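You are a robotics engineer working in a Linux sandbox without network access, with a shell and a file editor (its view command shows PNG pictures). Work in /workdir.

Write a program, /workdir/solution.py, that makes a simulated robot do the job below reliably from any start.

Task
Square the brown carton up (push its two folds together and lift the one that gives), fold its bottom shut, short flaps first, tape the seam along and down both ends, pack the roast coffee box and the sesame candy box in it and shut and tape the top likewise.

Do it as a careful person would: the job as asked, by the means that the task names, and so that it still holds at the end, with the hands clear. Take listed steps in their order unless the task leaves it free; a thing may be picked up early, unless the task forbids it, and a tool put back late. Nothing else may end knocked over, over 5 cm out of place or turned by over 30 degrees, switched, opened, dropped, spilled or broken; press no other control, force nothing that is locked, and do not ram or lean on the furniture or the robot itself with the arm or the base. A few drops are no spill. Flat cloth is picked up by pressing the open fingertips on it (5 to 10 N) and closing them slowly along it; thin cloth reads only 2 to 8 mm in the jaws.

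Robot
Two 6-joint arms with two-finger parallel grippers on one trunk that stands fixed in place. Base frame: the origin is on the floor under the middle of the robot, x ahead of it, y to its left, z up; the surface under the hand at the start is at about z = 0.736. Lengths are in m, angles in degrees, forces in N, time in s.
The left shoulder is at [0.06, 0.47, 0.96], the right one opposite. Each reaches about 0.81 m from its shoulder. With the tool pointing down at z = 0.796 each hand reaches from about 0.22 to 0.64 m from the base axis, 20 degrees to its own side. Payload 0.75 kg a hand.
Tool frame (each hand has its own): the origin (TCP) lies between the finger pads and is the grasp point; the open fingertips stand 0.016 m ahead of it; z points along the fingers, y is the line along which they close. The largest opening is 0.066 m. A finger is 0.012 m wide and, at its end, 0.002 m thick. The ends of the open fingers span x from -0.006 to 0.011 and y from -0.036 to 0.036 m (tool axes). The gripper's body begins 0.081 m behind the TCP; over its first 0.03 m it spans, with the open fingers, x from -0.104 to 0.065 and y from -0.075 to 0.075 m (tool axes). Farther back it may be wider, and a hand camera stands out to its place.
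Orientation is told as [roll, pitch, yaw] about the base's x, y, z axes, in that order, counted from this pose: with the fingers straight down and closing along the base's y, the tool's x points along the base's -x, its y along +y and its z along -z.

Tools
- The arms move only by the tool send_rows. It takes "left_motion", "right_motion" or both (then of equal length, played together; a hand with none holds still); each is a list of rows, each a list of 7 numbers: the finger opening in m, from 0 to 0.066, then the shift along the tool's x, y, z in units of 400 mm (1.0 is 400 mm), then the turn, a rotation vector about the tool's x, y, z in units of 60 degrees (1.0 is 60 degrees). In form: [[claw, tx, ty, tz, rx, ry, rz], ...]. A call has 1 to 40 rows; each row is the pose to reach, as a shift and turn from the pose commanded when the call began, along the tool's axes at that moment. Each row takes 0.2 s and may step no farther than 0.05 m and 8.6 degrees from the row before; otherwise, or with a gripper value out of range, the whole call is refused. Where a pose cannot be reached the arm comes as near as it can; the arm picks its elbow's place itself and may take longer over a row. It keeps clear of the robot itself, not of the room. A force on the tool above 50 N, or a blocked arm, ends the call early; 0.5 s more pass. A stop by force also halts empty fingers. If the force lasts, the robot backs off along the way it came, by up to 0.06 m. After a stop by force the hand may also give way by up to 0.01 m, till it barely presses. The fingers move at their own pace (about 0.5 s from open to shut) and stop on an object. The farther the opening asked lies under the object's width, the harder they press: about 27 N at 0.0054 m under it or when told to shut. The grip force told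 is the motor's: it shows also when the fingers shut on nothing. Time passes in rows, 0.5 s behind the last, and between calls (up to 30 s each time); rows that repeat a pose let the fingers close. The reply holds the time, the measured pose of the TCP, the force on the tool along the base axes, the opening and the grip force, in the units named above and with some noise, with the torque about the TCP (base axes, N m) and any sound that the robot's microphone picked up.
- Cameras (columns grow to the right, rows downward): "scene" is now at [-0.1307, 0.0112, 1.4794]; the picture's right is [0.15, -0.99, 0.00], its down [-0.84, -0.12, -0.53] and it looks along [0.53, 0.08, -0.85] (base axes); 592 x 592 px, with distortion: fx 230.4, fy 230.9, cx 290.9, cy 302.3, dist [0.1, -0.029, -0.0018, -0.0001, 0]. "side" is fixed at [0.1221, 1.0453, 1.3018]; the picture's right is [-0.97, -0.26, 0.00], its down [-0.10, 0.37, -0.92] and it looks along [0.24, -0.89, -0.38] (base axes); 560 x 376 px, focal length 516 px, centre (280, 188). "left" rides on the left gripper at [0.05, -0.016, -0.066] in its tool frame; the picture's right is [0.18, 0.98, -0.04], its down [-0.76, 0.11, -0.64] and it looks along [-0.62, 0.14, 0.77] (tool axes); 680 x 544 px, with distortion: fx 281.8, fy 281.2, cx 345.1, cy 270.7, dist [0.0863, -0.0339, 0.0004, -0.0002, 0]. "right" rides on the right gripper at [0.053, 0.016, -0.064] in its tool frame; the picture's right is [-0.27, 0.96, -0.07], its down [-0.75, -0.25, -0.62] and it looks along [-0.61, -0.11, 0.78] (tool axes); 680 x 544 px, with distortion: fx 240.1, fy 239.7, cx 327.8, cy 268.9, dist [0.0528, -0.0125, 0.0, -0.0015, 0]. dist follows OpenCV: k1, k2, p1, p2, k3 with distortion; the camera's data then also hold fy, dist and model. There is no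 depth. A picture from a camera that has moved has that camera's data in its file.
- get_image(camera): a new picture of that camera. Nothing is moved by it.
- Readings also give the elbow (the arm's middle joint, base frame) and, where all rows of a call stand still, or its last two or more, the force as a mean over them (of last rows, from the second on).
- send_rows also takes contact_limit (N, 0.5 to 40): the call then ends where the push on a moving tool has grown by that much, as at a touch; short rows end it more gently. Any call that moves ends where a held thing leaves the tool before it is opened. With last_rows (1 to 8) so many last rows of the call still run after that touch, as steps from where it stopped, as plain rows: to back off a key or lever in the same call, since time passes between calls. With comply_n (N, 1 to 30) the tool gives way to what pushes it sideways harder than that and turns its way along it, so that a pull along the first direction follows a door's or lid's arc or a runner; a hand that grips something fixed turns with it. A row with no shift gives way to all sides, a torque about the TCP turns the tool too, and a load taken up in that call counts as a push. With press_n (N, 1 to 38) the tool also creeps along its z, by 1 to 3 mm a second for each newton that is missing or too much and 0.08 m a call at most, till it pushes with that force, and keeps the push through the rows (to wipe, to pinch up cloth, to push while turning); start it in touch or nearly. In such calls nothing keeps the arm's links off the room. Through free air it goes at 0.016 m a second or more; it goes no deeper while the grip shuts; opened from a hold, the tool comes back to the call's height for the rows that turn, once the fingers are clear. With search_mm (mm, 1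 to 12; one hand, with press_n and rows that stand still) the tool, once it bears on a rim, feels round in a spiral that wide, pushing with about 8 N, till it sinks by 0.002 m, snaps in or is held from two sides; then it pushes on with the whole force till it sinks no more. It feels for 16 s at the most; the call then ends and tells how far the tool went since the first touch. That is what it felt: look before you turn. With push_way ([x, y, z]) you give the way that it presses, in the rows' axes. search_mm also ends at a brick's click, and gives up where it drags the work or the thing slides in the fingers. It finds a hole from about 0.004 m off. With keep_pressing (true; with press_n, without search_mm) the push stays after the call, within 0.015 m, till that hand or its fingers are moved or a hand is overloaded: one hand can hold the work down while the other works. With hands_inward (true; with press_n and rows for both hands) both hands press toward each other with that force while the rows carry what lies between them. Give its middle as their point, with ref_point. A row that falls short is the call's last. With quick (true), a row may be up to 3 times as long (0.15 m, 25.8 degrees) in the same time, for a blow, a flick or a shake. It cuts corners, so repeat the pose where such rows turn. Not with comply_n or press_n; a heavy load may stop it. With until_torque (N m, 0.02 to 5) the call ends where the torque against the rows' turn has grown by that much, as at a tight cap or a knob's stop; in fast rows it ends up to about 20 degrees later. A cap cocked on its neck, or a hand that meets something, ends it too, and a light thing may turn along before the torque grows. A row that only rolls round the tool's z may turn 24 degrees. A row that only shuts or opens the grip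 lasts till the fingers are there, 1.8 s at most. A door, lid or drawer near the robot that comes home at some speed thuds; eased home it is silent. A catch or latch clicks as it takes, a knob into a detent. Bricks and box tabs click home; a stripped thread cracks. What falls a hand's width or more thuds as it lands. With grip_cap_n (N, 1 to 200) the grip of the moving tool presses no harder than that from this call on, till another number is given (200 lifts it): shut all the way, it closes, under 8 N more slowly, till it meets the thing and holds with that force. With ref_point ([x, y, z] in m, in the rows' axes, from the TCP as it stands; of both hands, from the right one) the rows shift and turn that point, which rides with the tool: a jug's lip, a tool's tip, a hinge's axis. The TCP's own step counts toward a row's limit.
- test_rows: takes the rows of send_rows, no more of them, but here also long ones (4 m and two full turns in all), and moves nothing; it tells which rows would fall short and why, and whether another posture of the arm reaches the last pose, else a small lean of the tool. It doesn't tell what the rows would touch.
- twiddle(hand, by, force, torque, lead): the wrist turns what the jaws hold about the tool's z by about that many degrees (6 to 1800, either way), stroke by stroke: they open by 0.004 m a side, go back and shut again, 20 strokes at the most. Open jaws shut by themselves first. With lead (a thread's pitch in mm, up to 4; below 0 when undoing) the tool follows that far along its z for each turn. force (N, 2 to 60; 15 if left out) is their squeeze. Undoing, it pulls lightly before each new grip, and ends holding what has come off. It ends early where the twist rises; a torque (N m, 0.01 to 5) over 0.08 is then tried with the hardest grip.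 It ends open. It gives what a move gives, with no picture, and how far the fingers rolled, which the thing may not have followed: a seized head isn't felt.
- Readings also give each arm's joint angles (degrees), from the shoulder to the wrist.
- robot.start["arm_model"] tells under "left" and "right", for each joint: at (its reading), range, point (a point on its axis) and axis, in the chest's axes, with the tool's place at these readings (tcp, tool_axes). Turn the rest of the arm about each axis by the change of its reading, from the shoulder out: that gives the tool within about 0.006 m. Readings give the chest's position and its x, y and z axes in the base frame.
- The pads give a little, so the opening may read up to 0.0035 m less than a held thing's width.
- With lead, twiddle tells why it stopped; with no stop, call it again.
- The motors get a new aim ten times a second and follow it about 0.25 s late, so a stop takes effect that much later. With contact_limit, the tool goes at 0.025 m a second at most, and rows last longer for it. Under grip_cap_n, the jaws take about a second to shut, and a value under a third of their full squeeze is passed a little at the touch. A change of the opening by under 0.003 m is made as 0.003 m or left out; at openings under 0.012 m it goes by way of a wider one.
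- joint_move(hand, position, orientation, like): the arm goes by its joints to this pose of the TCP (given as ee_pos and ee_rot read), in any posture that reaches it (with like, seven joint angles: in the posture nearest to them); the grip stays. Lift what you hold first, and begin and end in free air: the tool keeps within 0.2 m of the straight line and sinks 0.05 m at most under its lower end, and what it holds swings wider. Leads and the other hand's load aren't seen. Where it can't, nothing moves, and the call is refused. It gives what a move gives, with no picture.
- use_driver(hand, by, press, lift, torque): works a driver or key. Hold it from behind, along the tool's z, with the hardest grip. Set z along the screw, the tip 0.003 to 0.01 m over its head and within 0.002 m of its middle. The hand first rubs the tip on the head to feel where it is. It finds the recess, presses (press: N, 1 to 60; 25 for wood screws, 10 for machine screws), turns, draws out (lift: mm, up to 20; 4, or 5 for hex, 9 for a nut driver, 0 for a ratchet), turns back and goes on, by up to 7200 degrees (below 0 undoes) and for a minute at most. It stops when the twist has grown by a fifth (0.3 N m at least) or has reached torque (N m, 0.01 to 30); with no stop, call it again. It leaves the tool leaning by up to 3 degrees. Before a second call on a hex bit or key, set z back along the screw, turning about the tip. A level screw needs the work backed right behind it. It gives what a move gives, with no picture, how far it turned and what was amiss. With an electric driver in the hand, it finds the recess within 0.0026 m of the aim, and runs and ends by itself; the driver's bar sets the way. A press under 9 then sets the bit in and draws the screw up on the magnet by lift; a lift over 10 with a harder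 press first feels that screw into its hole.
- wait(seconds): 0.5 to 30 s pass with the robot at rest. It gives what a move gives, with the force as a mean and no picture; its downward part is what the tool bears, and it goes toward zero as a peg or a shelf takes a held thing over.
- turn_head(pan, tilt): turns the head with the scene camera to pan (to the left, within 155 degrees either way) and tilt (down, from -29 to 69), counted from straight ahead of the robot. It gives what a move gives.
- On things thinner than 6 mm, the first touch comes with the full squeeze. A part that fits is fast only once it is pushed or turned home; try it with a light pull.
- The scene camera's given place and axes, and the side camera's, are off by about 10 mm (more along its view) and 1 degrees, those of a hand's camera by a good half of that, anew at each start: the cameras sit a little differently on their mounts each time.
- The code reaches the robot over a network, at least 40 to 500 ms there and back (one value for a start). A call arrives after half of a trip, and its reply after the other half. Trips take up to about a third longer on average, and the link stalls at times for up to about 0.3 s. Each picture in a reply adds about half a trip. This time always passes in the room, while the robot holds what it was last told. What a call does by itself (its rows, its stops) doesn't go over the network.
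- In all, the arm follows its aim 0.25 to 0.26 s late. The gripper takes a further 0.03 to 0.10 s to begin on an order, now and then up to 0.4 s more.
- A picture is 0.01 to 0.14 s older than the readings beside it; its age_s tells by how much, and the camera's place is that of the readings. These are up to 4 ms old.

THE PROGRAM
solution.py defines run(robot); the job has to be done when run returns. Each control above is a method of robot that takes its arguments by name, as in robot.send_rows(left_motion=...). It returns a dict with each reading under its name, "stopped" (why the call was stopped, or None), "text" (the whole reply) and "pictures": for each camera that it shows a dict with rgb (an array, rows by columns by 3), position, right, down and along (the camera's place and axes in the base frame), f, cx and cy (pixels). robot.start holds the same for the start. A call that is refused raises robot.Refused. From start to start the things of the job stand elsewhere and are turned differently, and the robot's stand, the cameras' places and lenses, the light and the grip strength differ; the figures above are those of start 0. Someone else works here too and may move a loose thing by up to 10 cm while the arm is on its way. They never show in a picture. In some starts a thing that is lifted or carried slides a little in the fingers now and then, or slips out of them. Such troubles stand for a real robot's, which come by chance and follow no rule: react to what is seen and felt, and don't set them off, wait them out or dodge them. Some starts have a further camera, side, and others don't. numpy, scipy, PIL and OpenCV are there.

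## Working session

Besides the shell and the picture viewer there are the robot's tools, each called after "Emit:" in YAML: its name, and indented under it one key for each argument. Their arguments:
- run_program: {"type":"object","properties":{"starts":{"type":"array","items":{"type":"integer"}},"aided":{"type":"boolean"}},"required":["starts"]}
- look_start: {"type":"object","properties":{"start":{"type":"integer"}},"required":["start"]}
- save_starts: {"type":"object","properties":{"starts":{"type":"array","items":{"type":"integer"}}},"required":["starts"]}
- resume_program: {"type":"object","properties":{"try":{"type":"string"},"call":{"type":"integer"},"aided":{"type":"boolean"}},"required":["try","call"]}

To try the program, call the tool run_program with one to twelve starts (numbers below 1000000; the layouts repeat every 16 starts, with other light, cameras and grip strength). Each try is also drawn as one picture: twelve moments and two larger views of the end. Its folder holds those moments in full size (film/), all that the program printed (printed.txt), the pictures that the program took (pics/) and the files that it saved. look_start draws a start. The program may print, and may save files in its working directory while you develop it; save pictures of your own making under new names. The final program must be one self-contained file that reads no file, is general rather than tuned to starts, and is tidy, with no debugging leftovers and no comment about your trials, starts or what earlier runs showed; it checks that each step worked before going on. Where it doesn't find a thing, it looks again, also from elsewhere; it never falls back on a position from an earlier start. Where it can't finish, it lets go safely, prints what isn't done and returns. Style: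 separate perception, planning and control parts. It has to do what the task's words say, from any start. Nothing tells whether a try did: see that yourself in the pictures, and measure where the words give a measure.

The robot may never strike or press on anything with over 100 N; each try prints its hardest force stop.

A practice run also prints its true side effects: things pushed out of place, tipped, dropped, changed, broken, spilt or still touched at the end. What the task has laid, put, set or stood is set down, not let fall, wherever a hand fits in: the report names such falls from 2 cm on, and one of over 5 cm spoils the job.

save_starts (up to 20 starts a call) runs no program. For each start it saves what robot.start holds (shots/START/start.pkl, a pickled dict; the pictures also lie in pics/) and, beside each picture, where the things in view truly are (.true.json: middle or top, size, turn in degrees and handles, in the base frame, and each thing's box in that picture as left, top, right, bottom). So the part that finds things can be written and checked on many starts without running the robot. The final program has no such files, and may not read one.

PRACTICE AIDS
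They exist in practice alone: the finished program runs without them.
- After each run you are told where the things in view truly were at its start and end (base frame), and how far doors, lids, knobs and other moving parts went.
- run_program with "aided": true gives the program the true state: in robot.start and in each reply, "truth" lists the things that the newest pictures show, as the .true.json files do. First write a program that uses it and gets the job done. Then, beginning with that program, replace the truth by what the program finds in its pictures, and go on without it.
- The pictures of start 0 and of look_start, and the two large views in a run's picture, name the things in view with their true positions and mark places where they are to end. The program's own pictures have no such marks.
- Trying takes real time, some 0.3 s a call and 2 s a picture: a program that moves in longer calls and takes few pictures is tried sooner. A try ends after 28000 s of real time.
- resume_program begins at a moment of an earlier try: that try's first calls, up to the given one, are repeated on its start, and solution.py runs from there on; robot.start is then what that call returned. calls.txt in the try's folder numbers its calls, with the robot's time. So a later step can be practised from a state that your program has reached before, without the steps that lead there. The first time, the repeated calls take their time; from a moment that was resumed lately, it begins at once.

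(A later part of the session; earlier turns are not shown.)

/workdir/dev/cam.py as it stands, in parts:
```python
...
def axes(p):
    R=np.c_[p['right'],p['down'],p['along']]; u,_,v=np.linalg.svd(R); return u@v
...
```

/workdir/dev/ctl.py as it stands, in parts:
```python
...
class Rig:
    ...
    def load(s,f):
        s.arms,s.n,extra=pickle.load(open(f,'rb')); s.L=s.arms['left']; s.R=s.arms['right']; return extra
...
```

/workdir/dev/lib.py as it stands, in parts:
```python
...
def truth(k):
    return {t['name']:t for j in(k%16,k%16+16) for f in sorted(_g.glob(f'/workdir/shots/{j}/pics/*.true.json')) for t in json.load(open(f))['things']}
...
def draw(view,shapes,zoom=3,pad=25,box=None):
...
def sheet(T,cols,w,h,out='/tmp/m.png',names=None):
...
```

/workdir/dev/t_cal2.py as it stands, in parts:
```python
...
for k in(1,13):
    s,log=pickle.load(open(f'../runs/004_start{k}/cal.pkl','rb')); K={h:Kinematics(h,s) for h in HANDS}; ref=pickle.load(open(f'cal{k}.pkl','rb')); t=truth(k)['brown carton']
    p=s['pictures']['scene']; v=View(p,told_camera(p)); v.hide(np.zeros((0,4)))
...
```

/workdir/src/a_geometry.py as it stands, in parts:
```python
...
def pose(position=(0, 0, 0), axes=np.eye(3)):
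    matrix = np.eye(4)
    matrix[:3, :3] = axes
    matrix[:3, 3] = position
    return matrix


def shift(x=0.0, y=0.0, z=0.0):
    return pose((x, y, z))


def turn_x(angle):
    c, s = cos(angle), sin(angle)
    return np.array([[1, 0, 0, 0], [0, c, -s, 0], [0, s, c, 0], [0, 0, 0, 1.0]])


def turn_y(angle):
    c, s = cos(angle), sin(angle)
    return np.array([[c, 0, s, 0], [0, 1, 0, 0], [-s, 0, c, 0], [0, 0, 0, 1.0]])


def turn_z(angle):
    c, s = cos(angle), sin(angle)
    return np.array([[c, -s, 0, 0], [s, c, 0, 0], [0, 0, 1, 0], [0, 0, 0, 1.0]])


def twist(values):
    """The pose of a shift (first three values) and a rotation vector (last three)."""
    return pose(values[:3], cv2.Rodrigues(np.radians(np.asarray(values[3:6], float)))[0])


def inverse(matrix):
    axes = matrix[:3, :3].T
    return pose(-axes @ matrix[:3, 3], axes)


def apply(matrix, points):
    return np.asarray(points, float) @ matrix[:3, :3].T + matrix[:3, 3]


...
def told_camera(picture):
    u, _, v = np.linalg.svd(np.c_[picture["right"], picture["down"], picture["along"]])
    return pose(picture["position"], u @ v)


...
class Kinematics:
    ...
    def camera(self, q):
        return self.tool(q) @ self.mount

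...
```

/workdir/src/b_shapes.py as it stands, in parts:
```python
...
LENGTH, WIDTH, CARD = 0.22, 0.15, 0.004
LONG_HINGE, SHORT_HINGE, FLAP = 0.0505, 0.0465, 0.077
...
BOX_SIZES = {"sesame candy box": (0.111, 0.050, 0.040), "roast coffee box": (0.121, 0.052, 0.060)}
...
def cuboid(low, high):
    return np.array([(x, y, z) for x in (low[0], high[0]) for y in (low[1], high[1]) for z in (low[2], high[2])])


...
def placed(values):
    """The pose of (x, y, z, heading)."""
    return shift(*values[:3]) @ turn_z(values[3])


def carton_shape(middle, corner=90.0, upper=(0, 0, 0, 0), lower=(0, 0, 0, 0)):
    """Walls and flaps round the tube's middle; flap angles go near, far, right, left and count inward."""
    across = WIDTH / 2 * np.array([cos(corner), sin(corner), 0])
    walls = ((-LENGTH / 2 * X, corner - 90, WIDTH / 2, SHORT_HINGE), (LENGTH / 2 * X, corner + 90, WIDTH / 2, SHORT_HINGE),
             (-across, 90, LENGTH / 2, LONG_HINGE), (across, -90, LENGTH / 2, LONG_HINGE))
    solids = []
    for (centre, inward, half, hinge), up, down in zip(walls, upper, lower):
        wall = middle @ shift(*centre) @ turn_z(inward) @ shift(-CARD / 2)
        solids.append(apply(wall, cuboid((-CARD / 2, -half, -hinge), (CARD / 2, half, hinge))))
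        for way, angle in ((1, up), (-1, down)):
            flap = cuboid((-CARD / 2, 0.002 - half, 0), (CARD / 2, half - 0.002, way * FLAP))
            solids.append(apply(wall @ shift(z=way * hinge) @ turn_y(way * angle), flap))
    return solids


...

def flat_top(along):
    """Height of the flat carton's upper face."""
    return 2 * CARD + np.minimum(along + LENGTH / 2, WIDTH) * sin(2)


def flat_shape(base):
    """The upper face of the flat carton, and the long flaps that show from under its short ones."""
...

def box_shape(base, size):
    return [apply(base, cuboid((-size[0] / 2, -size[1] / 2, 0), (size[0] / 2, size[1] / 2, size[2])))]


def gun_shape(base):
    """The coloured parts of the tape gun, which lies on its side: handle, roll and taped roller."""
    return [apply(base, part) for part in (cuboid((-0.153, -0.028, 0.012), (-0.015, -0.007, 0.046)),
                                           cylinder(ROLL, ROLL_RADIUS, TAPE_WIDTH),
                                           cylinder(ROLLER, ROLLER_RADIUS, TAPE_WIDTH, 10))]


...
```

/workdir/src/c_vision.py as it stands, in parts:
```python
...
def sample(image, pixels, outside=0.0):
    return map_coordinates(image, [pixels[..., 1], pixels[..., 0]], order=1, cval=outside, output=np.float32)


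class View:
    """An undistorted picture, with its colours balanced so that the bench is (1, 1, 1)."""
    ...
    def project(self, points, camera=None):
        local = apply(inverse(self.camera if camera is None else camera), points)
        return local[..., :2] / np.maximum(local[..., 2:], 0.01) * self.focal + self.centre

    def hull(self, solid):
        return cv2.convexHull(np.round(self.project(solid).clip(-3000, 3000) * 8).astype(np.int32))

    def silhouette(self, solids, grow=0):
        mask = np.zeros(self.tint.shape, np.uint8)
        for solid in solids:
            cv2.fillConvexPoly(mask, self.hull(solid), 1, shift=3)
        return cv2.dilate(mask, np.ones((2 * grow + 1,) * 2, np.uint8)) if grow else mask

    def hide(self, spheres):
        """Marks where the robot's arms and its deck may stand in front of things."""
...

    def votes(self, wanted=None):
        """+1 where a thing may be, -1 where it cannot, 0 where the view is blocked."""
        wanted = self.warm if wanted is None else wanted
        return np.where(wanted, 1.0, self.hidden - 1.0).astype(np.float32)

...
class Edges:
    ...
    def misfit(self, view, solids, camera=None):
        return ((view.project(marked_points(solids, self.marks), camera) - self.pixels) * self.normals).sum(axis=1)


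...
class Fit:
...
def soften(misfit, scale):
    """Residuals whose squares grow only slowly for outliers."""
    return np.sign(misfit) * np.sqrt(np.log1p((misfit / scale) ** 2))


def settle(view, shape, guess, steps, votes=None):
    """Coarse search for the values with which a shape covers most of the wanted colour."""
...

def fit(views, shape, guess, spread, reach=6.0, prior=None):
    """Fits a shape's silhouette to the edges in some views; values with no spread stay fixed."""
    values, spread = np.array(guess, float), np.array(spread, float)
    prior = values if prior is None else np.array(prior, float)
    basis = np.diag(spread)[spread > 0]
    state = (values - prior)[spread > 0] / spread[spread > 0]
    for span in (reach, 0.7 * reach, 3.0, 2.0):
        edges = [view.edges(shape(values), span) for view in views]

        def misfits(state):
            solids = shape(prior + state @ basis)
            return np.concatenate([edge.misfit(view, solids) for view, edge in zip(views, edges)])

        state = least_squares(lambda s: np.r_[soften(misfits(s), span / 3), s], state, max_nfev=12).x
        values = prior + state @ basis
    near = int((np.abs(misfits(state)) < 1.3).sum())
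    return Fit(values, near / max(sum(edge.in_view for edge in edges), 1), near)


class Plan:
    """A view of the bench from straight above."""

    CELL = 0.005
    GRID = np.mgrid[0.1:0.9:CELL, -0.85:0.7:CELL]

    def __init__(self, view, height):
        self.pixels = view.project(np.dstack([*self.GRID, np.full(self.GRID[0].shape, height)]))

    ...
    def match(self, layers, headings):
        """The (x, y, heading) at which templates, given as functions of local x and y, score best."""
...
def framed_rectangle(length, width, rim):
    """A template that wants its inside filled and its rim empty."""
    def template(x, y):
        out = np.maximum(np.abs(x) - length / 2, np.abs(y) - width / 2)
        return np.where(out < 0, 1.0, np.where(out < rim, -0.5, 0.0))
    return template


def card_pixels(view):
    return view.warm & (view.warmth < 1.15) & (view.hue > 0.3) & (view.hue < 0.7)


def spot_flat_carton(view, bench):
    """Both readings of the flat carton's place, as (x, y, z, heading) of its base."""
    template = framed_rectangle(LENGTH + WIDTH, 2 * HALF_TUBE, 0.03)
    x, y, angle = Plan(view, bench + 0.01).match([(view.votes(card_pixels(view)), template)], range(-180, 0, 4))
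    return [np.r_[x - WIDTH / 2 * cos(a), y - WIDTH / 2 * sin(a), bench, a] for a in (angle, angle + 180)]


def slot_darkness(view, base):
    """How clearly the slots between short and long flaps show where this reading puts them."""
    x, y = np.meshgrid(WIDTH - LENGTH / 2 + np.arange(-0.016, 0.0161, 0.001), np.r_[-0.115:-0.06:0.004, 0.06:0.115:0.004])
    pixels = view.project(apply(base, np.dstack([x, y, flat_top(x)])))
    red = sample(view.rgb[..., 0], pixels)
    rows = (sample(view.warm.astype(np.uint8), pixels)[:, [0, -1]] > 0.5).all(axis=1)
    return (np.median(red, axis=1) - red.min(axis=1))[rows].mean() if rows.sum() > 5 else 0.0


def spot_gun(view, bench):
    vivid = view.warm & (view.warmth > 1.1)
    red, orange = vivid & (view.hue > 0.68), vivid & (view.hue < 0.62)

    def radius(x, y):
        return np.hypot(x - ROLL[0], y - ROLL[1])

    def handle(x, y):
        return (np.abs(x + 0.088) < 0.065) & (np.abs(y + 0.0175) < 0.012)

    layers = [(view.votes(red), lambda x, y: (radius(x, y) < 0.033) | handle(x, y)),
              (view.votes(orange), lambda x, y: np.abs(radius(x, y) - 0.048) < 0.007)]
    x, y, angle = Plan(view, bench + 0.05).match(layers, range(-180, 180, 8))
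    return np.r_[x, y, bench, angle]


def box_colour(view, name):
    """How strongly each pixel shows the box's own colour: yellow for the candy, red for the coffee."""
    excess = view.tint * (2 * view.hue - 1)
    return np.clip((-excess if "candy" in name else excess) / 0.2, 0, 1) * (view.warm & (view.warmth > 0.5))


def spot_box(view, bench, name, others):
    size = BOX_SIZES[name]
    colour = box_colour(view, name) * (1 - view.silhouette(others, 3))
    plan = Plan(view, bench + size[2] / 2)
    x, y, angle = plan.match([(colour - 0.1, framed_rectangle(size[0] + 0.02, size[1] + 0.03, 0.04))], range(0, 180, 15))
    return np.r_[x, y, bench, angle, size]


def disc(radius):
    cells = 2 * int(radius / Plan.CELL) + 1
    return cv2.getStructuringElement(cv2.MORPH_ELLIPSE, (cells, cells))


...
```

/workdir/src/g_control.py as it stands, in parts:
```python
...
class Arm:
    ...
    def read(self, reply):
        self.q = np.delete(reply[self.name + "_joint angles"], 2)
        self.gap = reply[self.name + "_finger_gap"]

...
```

```bash
cd /workdir && cat runs/028_start1/solution.py | head -30; grep -v SAVED runs/028_start1/printed.txt | cut -c1-170 | head -12; cat runs/050_start1/solution.py;  grep -v SAVED runs/050_start1/printed.txt | cut -c1-170 | head -20; cat runs/047_start1/solution.py; grep -v SAVED runs/047_start1/printed.txt | cut -c1-170 | head -5
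```

```text
import sys; sys.path.insert(0,'/workdir/dev')
from steps import *
def pinch(S,th,s,p,y=0.0): return S@shift(s*0.11)@turn_z(th-90)@frame((s*0.002,y,0.103),(0,-sin(p),-cos(p)),x=-Y)
def run(robot):
    g=begin(robot,1,'027_start1/state_yawed.pkl'); up=shift(0,0,0.07)
    g.go(lg=0.045,rg=0.045,hold=3); g.go(up@g.L.aim,up@g.R.aim)
    S,th,P=standing(g); S=S@shift(0,0,0.127); st(g,'free')
    if th<10: S,th=shift(0.41,0.03,zt+0.127)@turn_z(-14),63
    def both(W,**k): g.go([pinch(S,th,-1,0) for S,th in W],[pinch(S,th,1,-25,0.01) for S,th in W],**k)
    g.go([up@pinch(S,th,-1,0),pinch(S,th,-1,0)]); g.go(lg=0,hold=2); g.go(shift(-0.04,-0.03,0)@g.L.aim,speed=0.05)
    S,th,P=standing(g); S=S@shift(0,0,0.127); st(g,'dragged')
    if th<10: S,th=shift(0.37,0.0,zt+0.127)@turn_z(-14),63
    T=pinch(S,th,1,-25,0.01); g.go(right=[T@shift(0,0,-0.06),T]); g.go(rg=0,hold=2); st(g,'pinched')
    E=shift(0.37,0,zt+0.131)
    both([(E@turn_z(-60),100),(E@turn_z(-85),125),(E@turn_z(-95),148)],speed=0.08); st(g,'over'); g.wait(15)
    both([(E@turn_z(-85),125),(E@turn_z(-60),100),(E@turn_z(-25),90),(shift(0,0,-0.004)@E@turn_z(-25),90)],speed=0.08); st(g,'yawed'); g.save('yawed')
    g.go(lg=0.04,rg=0.04,hold=3); st(g,'square')
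    S,th,P=standing(g)
    S=S@shift(0,0,0.1775) if th>10 else E@turn_z(-25)@shift(0,0,0.0465)
    if abs(th-90)>10 and th>10: return
    g.save('free',S=S)
    fold(g,S); g.save('held',S=S)
free 59 bbf=-1 btf=0 bw=118 fbf=-2 ftf=2 lbf=8 ltf=-1 lw=62 rbf=1 rtf=1 rw=62 ([0.364, -0.036, 0.869], -20.0, 90) [ 0.  1. -4.] [-5. -4. -4.]
dragged 64 bbf=-1 btf=0 bw=118 fbf=-2 ftf=1 lbf=0 ltf=-1 lw=62 rbf=1 rtf=1 rw=62 ([0.324, -0.067, 0.872], -19.0, 90) [-4.  7. -3.] [-6. -5. -3.]
pinched 67 bbf=-1 btf=0 bw=119 fbf=-2 ftf=1 lbf=0 ltf=-1 lw=61 rbf=-2 rtf=1 rw=61 ([0.323, -0.067, 0.871], -20.0, 90) [-4.  7. -3.] [-6. -5.  0.]
over 69 bbf=-1 btf=0 bw=45 fbf=-1 ftf=1 lbf=1 ltf=-1 lw=135 rbf=4 rw=135 ([0.316, -0.06, 0.871], -89.0, 91) [-10.   7.  -3.] [8. 5. 1.]
yawed 72 bbf=-1 btf=1 bw=90 fbf=-1 ftf=1 lbf=-0 ltf=-1 lw=90 rbf=1 rtf=1 rw=90 ([0.336, -0.071, 0.871], -25.0, 90) [ 1. -1.  2.] [-2. -1.  3.]
square 74 bbf=-1 btf=1 bw=90 fbf=-1 ftf=1 lbf=5 ltf=-1 lw=90 rbf=1 rtf=1 rw=90 ([0.336, -0.071, 0.869], -25.0, 90) [ 1. -0.  2.] [ 0. -0. -1.]
shorts 79 bbf=-2 btf=1 bw=94 fbf=-1 ftf=1 lbf=30 ltf=-1 lw=86 rbf=7 rtf=1 rw=86 ([0.285, -0.041, 0.869], -27.0, 90) [1. 0. 2.] [-8. -4. -2.]
centred 81 bbf=-2 btf=1 bw=94 fbf=-1 ftf=1 lbf=30 ltf=-1 lw=86 rbf=4 rtf=1 rw=86 ([0.288, -0.042, 0.871], -28.0, 90) [-7.  6.  2.] [-6. -6. -1.]
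taken 83 bbf=-2 btf=1 bw=94 fbf=-1 ftf=1 lbf=30 ltf=-1 lw=86 rbf=4 rtf=1 rw=86 ([0.288, -0.043, 0.871], -28.0, 90) [-6.  5.  2.] [ 4.  2. -0.]
long50 85 bbf=2 btf=1 bw=90 fbf=2 ftf=1 lbf=30 ltf=-1 lw=90 rbf=5 rw=90 ([0.314, -0.001, 0.869], -39.0, 90) [-5.  5.  1.] [-4. -5.  2.]
leftout 88 bbf=2 btf=1 bw=92 fbf=2 ftf=1 lbf=30 ltf=-1 lw=88 rbf=5 rtf=1 rw=88 ([0.327, 0.005, 0.869], -33.0, 90) [ 5. -6.  2.] [-3. -5.  2.]
both 92 bbf=1 btf=1 bw=92 fbf=-2 ftf=0 lbf=54 ltf=-1 lw=88 rbf=5 rtf=1 rw=88 ([0.302, -0.023, 0.869], -1.0, 90) [ 1. -2.  4.] [-2. -4.  2.]
import sys; sys.path.insert(0,'/workdir/dev')
from steps import *
def run(robot):
    g=begin(robot,1,'047_start1/state_splayed.pkl'); C=shift(0.3835,0.001,zt)@turn_z(-24.5); S=shift(0,0,0.1025)@C
    pack(g,C,'sesame candy box',-0.031,shift(0.356,0.47,zt)@turn_z(95))
    pack(g,C,'roast coffee box',0.031,shift(0.499,0.419,zt)@turn_z(138)); st(g,'packed')
    T=pinch(S@shift(0,0,-0.0505),90,-1,12); g.go(lg=0.04); g.jump('left',shift(0,0,0.07)@T); g.go(T,speed=0.08); g.go(lg=0,hold=2); g.save('packed',S=S)
    shut(g,S,True); g.save('held',S=S)
[0.114, 0.052, 0.041]
0.0489
above 251 bbf=90 btf=-10 bw=92 fbf=90 ftf=-43 lbf=90 ltf=-1 lw=88 rtf=1 rw=88 ([0.354, -0.07, 0.795], 155.0, 90) [-8 10 -4] [ 5  2 -1] le[-1  0 -2] re[ 0 -1  0]
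ins 254 btf=-10 bw=92 fbf=90 ftf=-43 lbf=90 ltf=-1 lw=88 rbf=90 rtf=1 rw=88 ([0.354, -0.07, 0.795], 155.0, 90) [1 0 1] [ 4  2 -1] le[-2  0 -1] re[ 0 -1  0]
{'name': 'sesame candy box', 'centre': [0.353, 0.013, 0.772], 'size': [0.114, 0.052, 0.041], 'yaw': 65.0, 'tilt': 1, 'foot_top_z': [0.75, 0.793]}
[0.124, 0.054, 0.062]
0.0516
above 267 bbf=90 btf=-10 bw=92 fbf=90 ftf=-43 lbf=90 ltf=-1 lw=88 rbf=90 rtf=1 rw=88 ([0.354, -0.07, 0.795], 155.0, 90) [-8 10 -6] [ 5  2 -1] le[-2 -1 -3] re[ 0 -1  0]
inr 270 btf=-10 bw=92 fbf=90 ftf=-43 lbf=90 ltf=-1 lw=88 rbf=90 rtf=1 rw=88 ([0.354, -0.07, 0.795], 155.0, 90) [-2  2  4] [ 4  3 -2] le[-1  1 -1] re[ 0 -1  0]
{'name': 'roast coffee box', 'centre': [0.409, -0.014, 0.781], 'size': [0.124, 0.054, 0.062], 'yaw': 66.0, 'tilt': 0, 'foot_top_z': [0.75, 0.812]}
packed 276 bbf=90 btf=-10 bw=92 fbf=90 ftf=-43 lbf=90 ltf=-1 lw=88 rbf=90 rtf=1 rw=88 ([0.351, -0.069, 0.795], 155.0, 90) [ 8 -8  2] [ 4  2 -2] le[1 0 1] re[ 0 -1  0]
unsplayed 289 bbf=90 btf=-10 bw=92 fbf=90 ftf=-9 lbf=90 ltf=-1 lw=88 rbf=90 rtf=0 rw=88 ([0.352, -0.068, 0.795], 155.0, 90) [-3  5  6] [-1 -1 -4] le[-1  2 -2] re[2 0 2]
far 299 bbf=90 btf=-10 bw=92 fbf=90 ftf=-1 lbf=90 ltf=105 lw=88 rbf=90 rtf=1 rw=88 ([0.351, -0.068, 0.795], 155.0, 90) [-4  5  7] [-4 -6  6] le[-1  2 -1] re[-2  1 -2]
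shorts 309 bbf=90 btf=-10 bw=92 fbf=90 ftf=-3 lbf=90 ltf=104 lw=88 rbf=90 rtf=104 rw=88 ([0.352, -0.065, 0.795], 154.0, 90) [ 0 -1  4] [9 3 2] le[1 2 0] re[-1  1 -2]
centred 313 bbf=90 btf=-10 bw=92 fbf=90 ftf=-3 lbf=90 ltf=104 lw=88 rbf=90 rtf=99 rw=88 ([0.348, -0.062, 0.795], 154.0, 90) [-4  5  2] [0 1 1] le[ 0 -1  0] re[-5  4 -1]
taken 316 bbf=90 btf=-10 bw=92 fbf=90 ftf=-9 lbf=90 ltf=98 lw=88 rbf=90 rtf=96 rw=88 ([0.347, -0.062, 0.795], 154.0, 90) [-5  6  3] [2 0 2] le[ 1 -1  1] re[ 0 -1 -1]
long55 323 bbf=90 btf=-10 bw=92 fbf=90 ftf=16 lbf=90 ltf=97 lw=88 rbf=90 rtf=95 rw=88 ([0.347, -0.062, 0.795], 154.0, 90) [ 0 -2  4] [-4  4 19] le[ 3 -2  2] re[-3 10 25]
long90 327 bbf=90 btf=-23 bw=92 fbf=90 ftf=84 lbf=90 ltf=99 lw=88 rbf=90 rtf=97 rw=88 ([0.312, -0.099, 0.795], 147.0, 90) [ 0 -8  3] [-3  2  8] le[ -7 -12   4] re[-8  4 -
eased 329 bbf=90 btf=-22 bw=92 fbf=90 ftf=89 lbf=90 ltf=107 lw=88 rbf=90 rtf=97 rw=88 ([0.312, -0.098, 0.795], 147.0, 90) [ 0 -6  3] [0 4 7] le[ -6 -11   4] re[ -8   4 -1
second45 338 bbf=90 btf=-5 bw=92 fbf=90 ftf=88 lbf=90 ltf=111 lw=88 rbf=90 rtf=90 rw=88 ([0.31, -0.106, 0.795], 148.0, 90) [-2  7  1] [-1  1  8] le[0 1 0] re[ -7   2 -18]
import sys; sys.path.insert(0,'/workdir/dev')
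from steps import *
def run(robot):
    g=begin(robot,1,'046_start1/state_turned.pkl'); C=shift(0.382,0.004,zt)@turn_z(-24)
    splay(g,C); g.save('splayed')
    pack(g,C,'sesame candy box',0.032,shift(0.356,0.47,zt)@turn_z(95))
    pack(g,C,'roast coffee box',-0.03,shift(0.499,0.419,zt)@turn_z(138)); st(g,'packed'); g.save('packed',C=C)
pinched 235 bbf=90 btf=1 bw=92 fbf=90 ftf=1 lbf=90 ltf=-1 lw=88 rtf=1 rw=88 ([0.353, -0.067, 0.795], 156.0, 90) [-1  1  2] [0 0 1] le[-1  1  1] re[-2  1 -3]
bent 237 bbf=90 btf=-22 bw=92 fbf=90 ftf=-76 lbf=90 ltf=-1 lw=88 rtf=1 rw=88 ([0.352, -0.069, 0.795], 156.0, 90) [ 4 -6 -1] [2 4 3] le[-4 -4  2] re[0 3 3]
waited 239 bbf=90 btf=-23 bw=92 fbf=90 ftf=-77 lbf=90 ltf=-1 lw=88 rtf=1 rw=88 ([0.352, -0.069, 0.795], 156.0, 90) [ 3 -6 -1] [2 4 4] le[-3 -4  2] re[-1  2  2]
splayed 243 bbf=90 btf=-10 bw=92 fbf=90 ftf=-43 lbf=90 ltf=-1 lw=88 rtf=1 rw=88 ([0.354, -0.07, 0.795], 155.0, 90) [ 0  0 -2] [ 4  2 -1] le[ 1 -1  3] re[1 0 1]
[0.114, 0.052, 0.041]
```

```bash
cd /workdir && python3 - <<'E'
s=open('src/b_shapes.py').read()
i=s.index('def carton_shape'); j=s.index('def flat_top')
s=s[:i]+'''def nudged(matrix, change):
    """A pose shifted, and turned about its own origin, along the room's axes."""
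    return pose(matrix[:3, 3] + change[:3], twist(change)[:3, :3] @ matrix[:3, :3])


@dataclass
class Carton:
    """The opened carton round its middle. Flap angles go near, far, right, left and count inward."""

    middle: np.ndarray
    corner: float = 90.0
    upper: tuple = (0, 0, 0, 0)
    lower: float = 0.0

    @classmethod
    def lying(cls, base, corner):
        """On a long wall; base is on the bench under that wall's centre."""
        return cls(base @ shift(WIDTH / 2 * cos(corner), 0, CARD + WIDTH / 2 * sin(corner)) @ turn_x(90), corner)

    @property
    def rim(self):
        return self.middle @ shift(z=LONG_HINGE)

    def end_wall(self, end):
        return self.middle @ shift(end * LENGTH / 2) @ turn_z(self.corner - 90) @ shift(end * CARD / 2)

    def shape(self):
        across = WIDTH / 2 * np.array([cos(self.corner), sin(self.corner), 0])
        walls = ((-LENGTH / 2 * X, self.corner - 90, WIDTH / 2, SHORT_HINGE), (LENGTH / 2 * X, self.corner + 90, WIDTH / 2, SHORT_HINGE),
                 (-across, 90, LENGTH / 2, LONG_HINGE), (across, -90, LENGTH / 2, LONG_HINGE))
        solids = []
        for (centre, inward, half, hinge), upper in zip(walls, self.upper):
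            wall = self.middle @ shift(*centre) @ turn_z(inward) @ shift(-CARD / 2)
            solids.append(apply(wall, cuboid((-CARD / 2, -half, -hinge), (CARD / 2, half, hinge))))
            for way, angle in ((1, upper), (-1, self.lower)):
                flap = cuboid((-CARD / 2, 0.002 - half, 0), (CARD / 2, half - 0.002, way * FLAP))
                solids.append(apply(wall @ shift(z=way * hinge) @ turn_y(way * angle), flap))
        return solids

    def changed(self, change):
        """Shifted (three values), turned (three), sheared (one) and with its upper flaps bent (four)."""
        return Carton(nudged(self.middle, change), self.corner + change[6], tuple(self.upper + change[7:]), self.lower)

    def resting(self, height):
        return replace(self, middle=shift(z=height - np.vstack(self.shape())[:, 2].min()) @ self.middle)


@dataclass
class Box:
    name: str
    base: np.ndarray
    size: np.ndarray

    def shape(self):
        return [apply(self.base, cuboid(self.size * (-0.5, -0.5, 0), self.size * (0.5, 0.5, 1)))]

    def changed(self, change):
        """Shifted (three values), turned (three), scaled (one) and stretched (three)."""
        return Box(self.name, nudged(self.base, change), self.size * (1 + change[6]) + change[7:])


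'''+s[j:]
i=s.index('def box_shape'); j=s.index('def gun_shape')
s=s[:i]+s[j:]
open('src/b_shapes.py','w').write(s)
E
cd dev; python3 -c "
from lib import *
for k in range(16): print(k,[(np.array(truth(k)[n]['size'])/BOX_SIZES[n]).round(2) for n in BOX_SIZES])
"; ls ../runs/01[3-6]_start1/*.pkl ../runs/03[5-9]_start1/shot*.pkl ../runs/05[025]_start1/shot*.pkl | sed 's#../runs/##; s/_start1.shot//; s/.pkl//' | tr '\n' ' '
```

```text
0 [array([1.06, 1.08, 1.08]), array([1.07, 1.08, 1.07])]
1 [array([1.03, 1.04, 1.02]), array([1.02, 1.04, 1.03])]
2 [array([1.07, 1.08, 1.08]), array([1.07, 1.08, 1.08])]
3 [array([1.05, 1.06, 1.08]), array([1.06, 1.06, 1.07])]
4 [array([0.93, 0.94, 0.92]), array([0.93, 0.94, 0.93])]
5 [array([1., 1., 1.]), array([1., 1., 1.])]
6 [array([0.96, 0.98, 0.98]), array([0.97, 0.98, 0.98])]
7 [array([1.05, 1.06, 1.08]), array([1.06, 1.06, 1.07])]
8 [array([0.92, 0.94, 0.92]), array([0.93, 0.92, 0.93])]
9 [array([0.94, 0.94, 0.95]), array([0.94, 0.94, 0.95])]
10 [array([0.95, 0.96, 0.95]), array([0.95, 0.96, 0.97])]
11 [array([1.03, 1.04, 1.02]), array([1.02, 1.04, 1.03])]
12 [array([1.  , 1.02, 1.02]), array([1.01, 1.02, 1.02])]
13 [array([0.96, 0.98, 0.98]), array([0.97, 0.98, 0.98])]
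14 [array([0.98, 0.98, 0.98]), array([0.98, 0.98, 0.98])]
15 [array([1.03, 1.04, 1.05]), array([1.03, 1.04, 1.03])]
013_start1/log 013_g1 013_g2 014_start1/log 014_g1 014_g2 014_g3 014_g4 014_g5 014_h0 014_h1 014_h2 014_s 014_start1/state_gun 015_start1/log 015_h0 015_h1 015_h2 015_s 015_start1/state_gripped 016_start1/log 016_a0 016_a1 016_a2 016_b0 016_b1 016_b2 016_c0 016_c1 016_c2 016_start1/state_laid 016_start1/state_over 035_both 035_eased 035_held 035_leftout 035_long60 035_long90 035_second45 035_second90 036_along 036_edge 036_lalong 036_ledge 036_lover 036_lup 036_lwall 036_over 036_up 036_wall 037_a 037_b0 037_b1 037_b2 037_b3 037_b4 037_b5 037_la 037_lb0 037_lb1 037_lb2 037_lb3 037_lb4 037_lb5 038_atgun 038_lover 038_over 039_along 039_aside 039_down 039_edge 039_lalong 039_ldown 039_ledge 039_lifted 039_lnear 039_near 050_above 050_abover 050_aboves 050_both 050_centred 050_eased 050_far 050_held 050_inr 050_ins 050_long55 050_long90 050_outr 050_outs 050_packed 050_second45 050_second90 050_shorts 050_taken 050_unsplayed 052_away 052_both 052_down 052_eased 052_edge 052_held 052_lifted 052_long25 052_long50 052_long90 052_second45 052_second90 052_taken 055_flat 055_lpinch 055_over 055_pinched 055_pressed 055_roff 055_square 055_stood 055_th40 055_th88 055_up1 055_up10 055_up3 055_up5 055_up7 055_up9 055_yawed 
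```

```bash
cd /workdir && python3 - <<'E'
s=open('src/c_vision.py').read()
s=s.replace('''    def votes(self, wanted=None):''','''    def without(self, solids):
        """This view with other things taken for mere obstacles to it."""
        other, mask = copy(self), self.silhouette(solids, 1)
        other.hidden, other.warm = self.hidden | mask, self.warm & (mask == 0)
        return other

    def votes(self, wanted=None):''')
s=s.replace('''        for solid in solids:
            cv2.fillConvexPoly(mask, self.hull(solid), 1, shift=3)''','''        for solid in solids:
            if apply(inverse(self.camera), solid)[:, 2].min() > 0.01:
                cv2.fillConvexPoly(mask, self.hull(solid), 1, shift=3)''')
i=s.index('def spot_flat_carton'); j=s.index('def disc(')
s=s[:i]+'''def slot_darkness(view, base):
    """How clearly the slots between short and long flaps show where this reading puts them."""
    x, y = np.meshgrid(WIDTH - LENGTH / 2 + np.arange(-0.016, 0.0161, 0.001), np.r_[-0.115:-0.06:0.004, 0.06:0.115:0.004])
    pixels = view.project(apply(base, np.dstack([x, y, flat_top(x)])))
    red = sample(view.rgb[..., 0], pixels)
    rows = (sample(view.warm.astype(np.uint8), pixels)[:, [0, -1]] > 0.5).all(axis=1)
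    return (np.median(red, axis=1) - red.min(axis=1))[rows].mean() if rows.sum() > 5 else 0.0


def find_flat_carton(views, bench, height_spread=0.0):
    """The base of the flat carton, or None; the first view has to show the whole bench."""
    scene, template = views[0], framed_rectangle(LENGTH + WIDTH, 2 * HALF_TUBE, 0.03)
    x, y, angle = Plan(scene, bench + 0.01).match([(scene.votes(card_pixels(scene)), template)], range(-180, 0, 4))
    readings = [fit(views, lambda values: flat_shape(placed(values)), (x - WIDTH / 2 * cos(a), y - WIDTH / 2 * sin(a), bench, a),
                    (0.02, 0.02, height_spread, 5)) for a in (angle, angle + 180)]
    best = max(readings, key=lambda reading: slot_darkness(scene, placed(reading.values)))
    return placed(best.values) if best.good else None


def find_carton(views, guess, spread, bench=None):
    """The opened carton near a guess, or None; with the bench's height given, it rests on it."""
    def carton(change):
        return guess.changed(change) if bench is None else guess.changed(change).resting(bench)

    def shape(change):
        return carton(change).shape()

    spread = np.array(spread, float)
    start = np.zeros(len(spread))
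    results = [fit(views, shape, start, spread)]
    if results[0].support < 0.75:
        results.append(fit(views, shape, settle(views[0], shape, start, spread), spread))
    best = max(results, key=lambda result: result.support)
    return carton(best.values) if best.good else None


def find_gun(views, bench):
    """The base of the tape gun lying on the bench, or None."""
    scene = views[0]
    vivid = scene.warm & (scene.warmth > 1.1)
    red, orange = vivid & (scene.hue > 0.68), vivid & (scene.hue < 0.62)

    def radius(x, y):
        return np.hypot(x - ROLL[0], y - ROLL[1])

    def handle(x, y):
        return (np.abs(x + 0.088) < 0.065) & (np.abs(y + 0.0175) < 0.012)

    def shape(values):
        return gun_shape(placed(values))

    layers = [(scene.votes(red), lambda x, y: (radius(x, y) < 0.033) | handle(x, y)),
              (scene.votes(orange), lambda x, y: np.abs(radius(x, y) - 0.048) < 0.007)]
    x, y, angle = Plan(scene, bench + 0.05).match(layers, range(-180, 180, 8))
    result = fit(views, shape, settle(scene, shape, (x, y, bench, angle), (0.01, 0.01, 0, 5)), (0.02, 0.02, 0, 5), 4)
    return placed(result.values) if result.good else None


def box_colour(view, name):
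    """How strongly each pixel shows the box's own colour: yellow for the candy, red for the coffee."""
    excess = view.tint * (2 * view.hue - 1)
    return np.clip((-excess if "candy" in name else excess) / 0.2, 0, 1) * (view.warm & (view.warmth > 0.5))


def find_box(views, bench, name):
    """A box lying on the bench on one of its long faces, or None."""
    scene, size = views[0], np.array(BOX_SIZES[name])
    template = framed_rectangle(size[0] + 0.02, size[1] + 0.03, 0.04)
    x, y, angle = Plan(scene, bench + size[2] / 2).match([(box_colour(scene, name) - 0.1, template)], range(0, 180, 15))
    results = []
    for order, odds in (([0, 1, 2], 1.0), ([0, 2, 1], 0.8)):
        guess = Box(name, placed((x, y, bench, angle)), size[order])

        def shape(change):
            return guess.changed(change).shape()

        start = settle(scene, shape, np.zeros(10), (0.01, 0.01, 0, 0, 0, 15, 0, 0, 0, 0))
        result = fit(views, shape, start, (0.02, 0.02, 0, 0, 0, 10, 0.05, 0.001, 0.0005, 0.0005), 4)
        results.append((result.support * odds, guess.changed(result.values) if result.good else None))
    return max(results, key=lambda result: result[0])[1]


'''+s[j:]
i=s.index('def fit(views'); j=s.index('class Plan')
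s=s[:i]+'''def fit(views, shape, guess, spread, reach=6.0):
    """Fits a shape's silhouette to the edges in the first view, then in all; values with no spread stay fixed."""
    guess, spread = np.array(guess, float), np.array(spread, float)
    basis = np.diag(spread)[spread > 0]
    state = np.zeros(len(basis))
    rounds = [[reach], [0.7 * reach], [3.0], [2.0]]
    if len(views) > 1:
        rounds += [[2.0] + [span] * (len(views) - 1) for span in (12.0, 7.0, 4.0, 3.0)]
    for spans in rounds:
        edges = [view.edges(shape(guess + state @ basis), span) for view, span in zip(views, spans)]

        def misfits(state):
            solids = shape(guess + state @ basis)
            return np.concatenate([edge.misfit(view, solids) / span for view, edge, span in zip(views, edges, spans)])

        state = least_squares(lambda s: np.r_[soften(misfits(s), 1 / 3), s], state, max_nfev=12).x
    near = int((np.abs(misfits(state)) < 0.65).sum())
    return Fit(guess + state @ basis, near / max(sum(edge.in_view for edge in edges), 1), near)


'''+s[j:]
open('src/c_vision.py','w').write(s)
E
cd dev; cat >> lib.py <<'E'
_fit=fit; LAST=[]
def fit(*a,**k):
    r=_fit(*a,**k); LAST.append(r); return r
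def old(run,name):
    p=pickle.load(open(f'/workdir/runs/{run:03d}_start1/shot_{name}.pkl','rb')); v=View(p,told_camera(p)); v.hide(np.zeros((0,4))); v.truth={t['name']:t for t in p['truth']}; return v
E
cat > t_gun.py <<'E'
from lib import *
V=[old(14,n) for n in('g1','g2','g3','g4','g5')]+[old(13,'g1')]; t=truth(1)['red tape gun']; print(t)
sh=lambda a:gun_shape(placed(a)); g=np.r_[t['centre'][:2],.7427,t['yaw']]
for v in V: r=fit([v],sh,g,(.02,.02,0,5)); print(r)
r=fit(V,sh,g,(.02,.02,0.002,5)); print(r)
sheet([draw(v,[sh(r.values)],2) for v in V],3,600,480)
E
python3 t_gun.py
```

```text
{'name': 'red tape gun', 'centre': [0.488, -0.407, 0.772], 'size': [0.307, 0.125, 0.058], 'yaw': 14.0, 'tilt': 0, 'foot_top_z': [0.743, 0.801], 'handles': [[0.401, -0.446, 0.772]], 'box': [223, 157, 320, 186]}
Fit(values=array([ 0.486, -0.401,  0.743, 14.242]), support=0.022988505747126436, points=2)
Fit(values=array([ 0.488, -0.407,  0.743, 14.   ]), support=0.0, points=0)
Fit(values=array([ 0.488, -0.407,  0.743, 14.   ]), support=0.0, points=0)
Fit(values=array([ 0.476, -0.416,  0.743, 14.768]), support=0.05952380952380952, points=5)
Fit(values=array([ 0.482, -0.412,  0.743, 12.721]), support=0.05102040816326531, points=5)
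Fit(values=array([ 0.489, -0.412,  0.743, 13.794]), support=0.010638297872340425, points=1)
Fit(values=array([ 0.488, -0.402,  0.743, 11.801]), support=0.02208835341365462, points=11)
```

View /tmp/m.png

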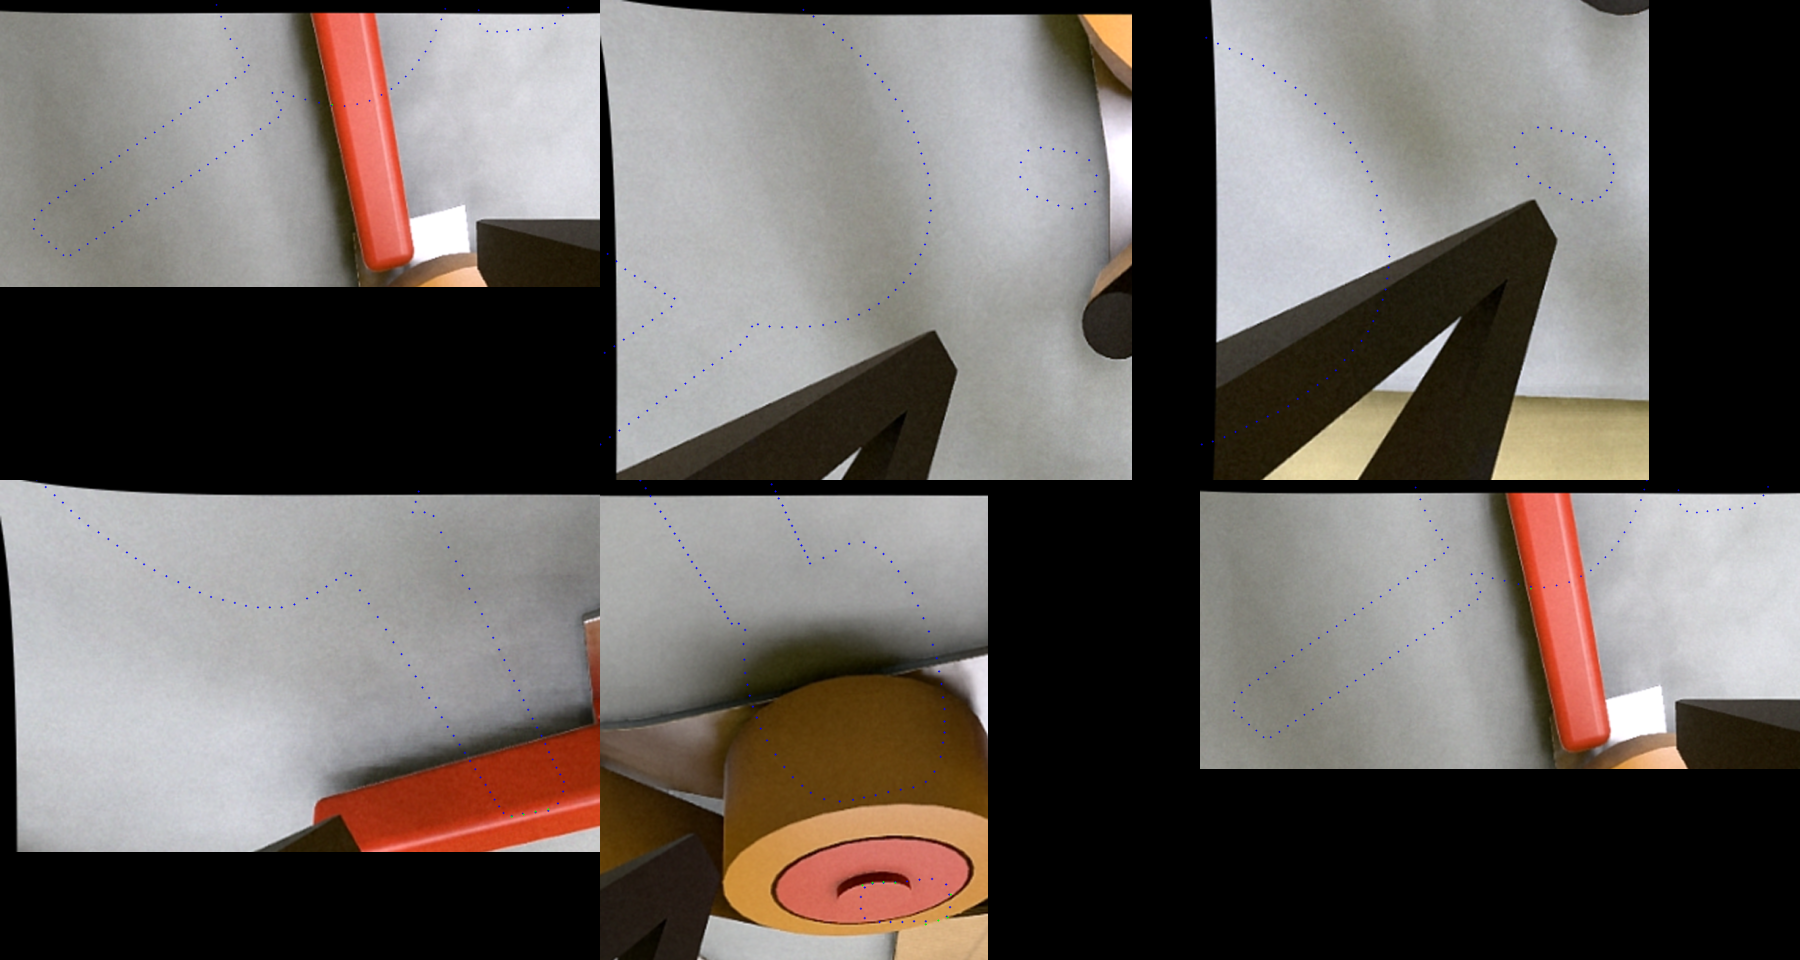

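```bash
cd /workdir/dev; sed -i "s/t=truth(1)\['red tape gun'\]/t=V[0].truth['red tape gun']/" t_gun.py; python3 t_gun.py; head -12 ../runs/013_start1/solution.py | cut -c1-200
```

```text
{'name': 'red tape gun', 'centre': [0.488, -0.407, 0.772], 'size': [0.307, 0.125, 0.058], 'yaw': 14.0, 'tilt': 0, 'foot_top_z': [0.743, 0.801], 'handles': [[0.401, -0.446, 0.772]]}
Fit(values=array([ 0.486, -0.401,  0.743, 14.242]), support=0.022988505747126436, points=2)
Fit(values=array([ 0.488, -0.407,  0.743, 14.   ]), support=0.0, points=0)
Fit(values=array([ 0.488, -0.407,  0.743, 14.   ]), support=0.0, points=0)
Fit(values=array([ 0.476, -0.416,  0.743, 14.768]), support=0.05952380952380952, points=5)
Fit(values=array([ 0.482, -0.412,  0.743, 12.721]), support=0.05102040816326531, points=5)
Fit(values=array([ 0.489, -0.412,  0.743, 13.794]), support=0.010638297872340425, points=1)
Fit(values=array([ 0.488, -0.402,  0.743, 11.801]), support=0.02208835341365462, points=11)
import sys; sys.path.insert(0,'/workdir/dev')
from ctl import *
def run(robot):
    g=begin(robot,1,'011_start1/state_flat.pkl'); G=g.x['G']; zt=0.7427
    g.jump('left',frame((0.35,0.25,0.95),-Z,x=(-1,1,0)))
    t=[t for t in pickle.load(open('/workdir/shots/1/start.pkl','rb')).get('truth',[]) if 'gun' in t['name']]
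    g.pic('scene'); t=g.thing('red tape gun'); print(t)
    N=shift(*t['centre'][:2],zt)@turn_z(t['yaw'])
    look(g,'right',apply(N,(-0.06,-0.018,0.22)),apply(N,(-0.06,-0.018,0)),-N[:3,0],'g1')
    look(g,'right',apply(N,(0.08,-0.03,0.2)),apply(N,(0.11,-0.03,0)),-N[:3,0],'g2')
    look(g,'right',apply(N,(0.13,-0.03,0.17)),apply(N,(0.16,-0.03,0)),-N[:3,0],'g3')
    look(g,'right',apply(N,(-0.05,0.13,0.12)),apply(N,(-0.05,0.0,0.0)),N[:3,1],'g4')
```

View /tmp/m.png

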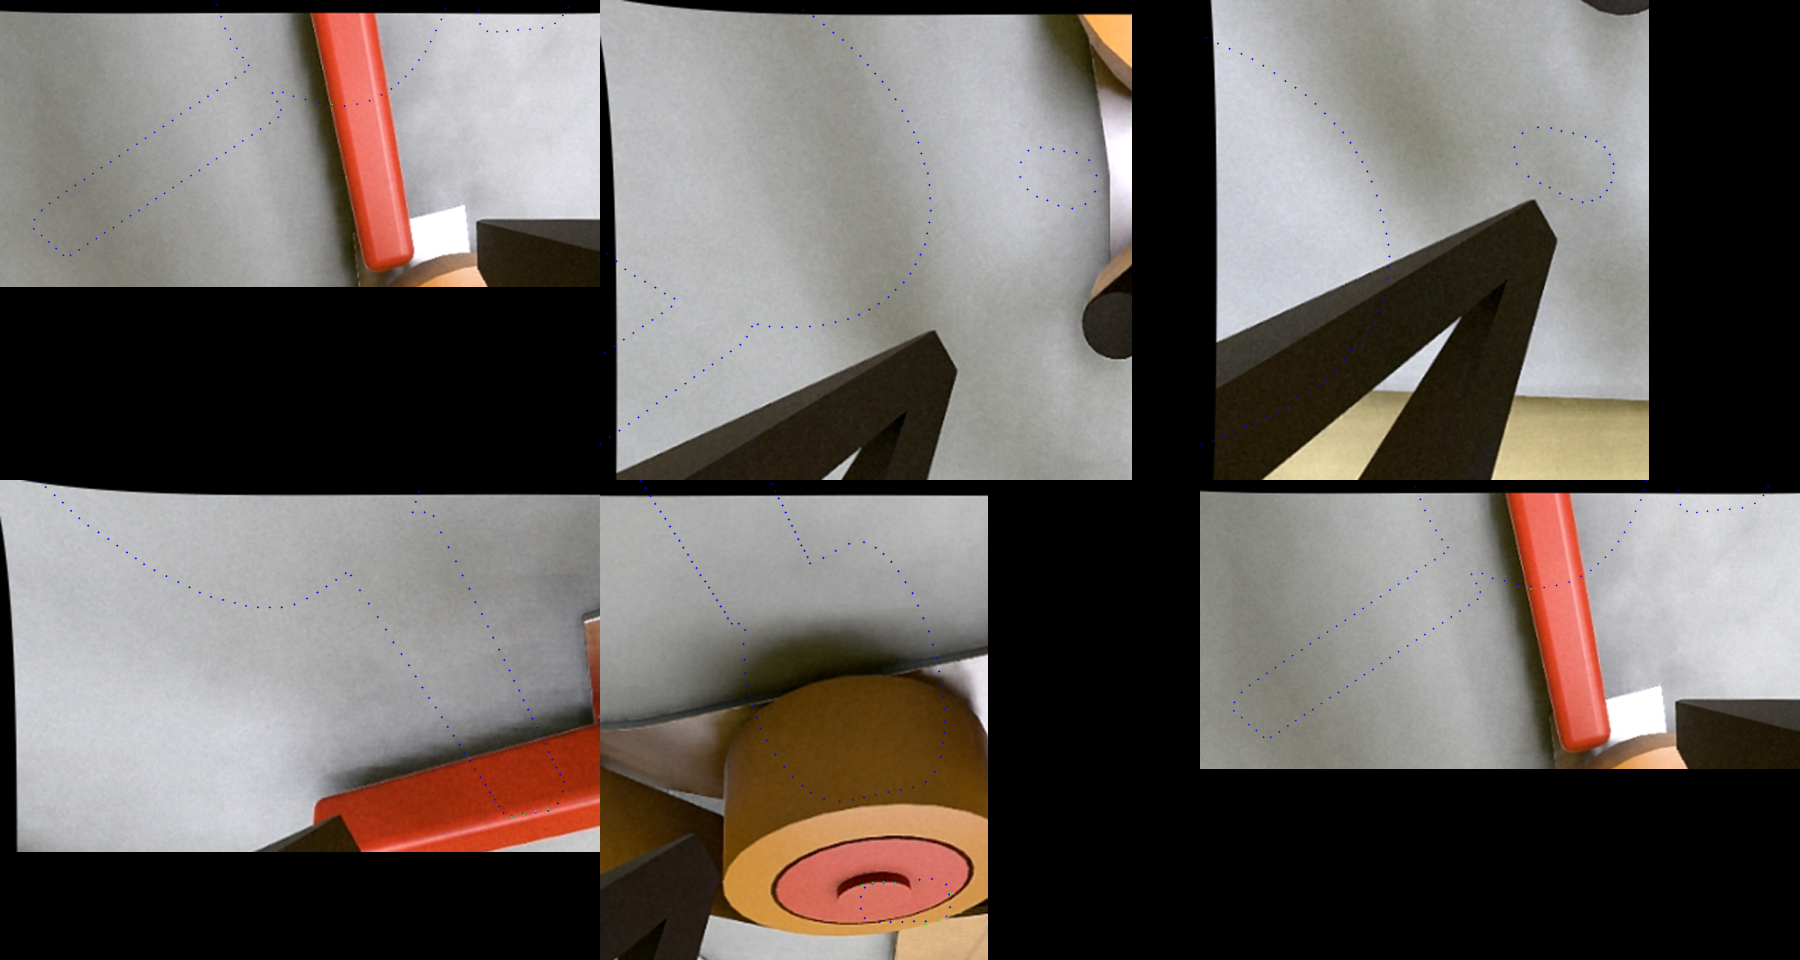

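```bash
cd /workdir/dev; python3 -c "
from lib import *
for r,n in((13,'g1'),(14,'g1'),(14,'g2'),(15,'h0'),(38,'atgun'),(50,'aboves')):
    v=old(r,n); print(r,n,v.camera[:3,3],v.camera[:3,2],v.focal)
"; ls ../runs/014_start1/pics | head -5; head -c 600 $(ls ../runs/014_start1/pics/*right.json | head -1); head -12 ../runs/014_start1/solution.py | cut -c1-160
```

```text
13 g1 [ 0.432 -0.397  1.018] [ 0.09  -0.655 -0.75 ] [290.5 290.3]
14 g1 [ 0.431 -0.397  1.019] [ 0.095 -0.658 -0.747] [290.5 290.3]
14 g2 [ 0.562 -0.376  1.001] [ 0.204 -0.631 -0.749] [290.5 290.3]
15 h0 [ 0.38  -0.438  0.783] [ 0.975  0.053 -0.214] [290.5 290.3]
38 atgun [ 0.44  -0.451  0.835] [ 0.062  0.205 -0.977] [290.5 290.3]
50 aboves [0.38  0.044 1.015] [-0.186 -0.698 -0.691] [250.6 251.3]
026_scene.json
026_scene.png
028_scene.json
028_scene.png
030_right.json
{"position": [0.4386, -0.4391, 0.9601], "right": [0.0368, 0.9925, -0.1172], "down": [0.9372, 0.0065, 0.349], "along": [0.3471, -0.1226, -0.9298], "f": 290.5, "cx": 345.5, "cy": 271.8, "fy": 290.3, "dist": [0.0699, -0.0323, -0.0006, 0.0005, 0], "model": "radial", "age_s": 0.025}import sys; sys.path.insert(0,'/workdir/dev')
from ctl import *
def run(robot):
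    g=begin(robot,1,'011_start1/state_flat.pkl'); G=g.x['G']; zt=0.7427
    g.jump('left',frame((0.35,0.25,0.95),-Z,x=(-1,1,0)))
    t=[t for t in pickle.load(open('/workdir/shots/1/start.pkl','rb')).get('truth',[]) if 'gun' in t['name']]
    g.pic('scene'); t=g.thing('red tape gun'); print(t)
    N=shift(*t['centre'][:2],zt)@turn_z(t['yaw'])
    look(g,'right',apply(N,(-0.06,-0.018,0.22)),apply(N,(-0.06,-0.018,0)),-N[:3,0],'g1')
    look(g,'right',apply(N,(0.08,-0.03,0.2)),apply(N,(0.11,-0.03,0)),-N[:3,0],'g2')
    look(g,'right',apply(N,(0.12,-0.03,0.15)),apply(N,(0.18,-0.03,0)),-N[:3,0],'g3')
    look(g,'right',apply(N,(-0.05,0.13,0.12)),apply(N,(-0.05,0.0,0.0)),N[:3,1],'g4')
```

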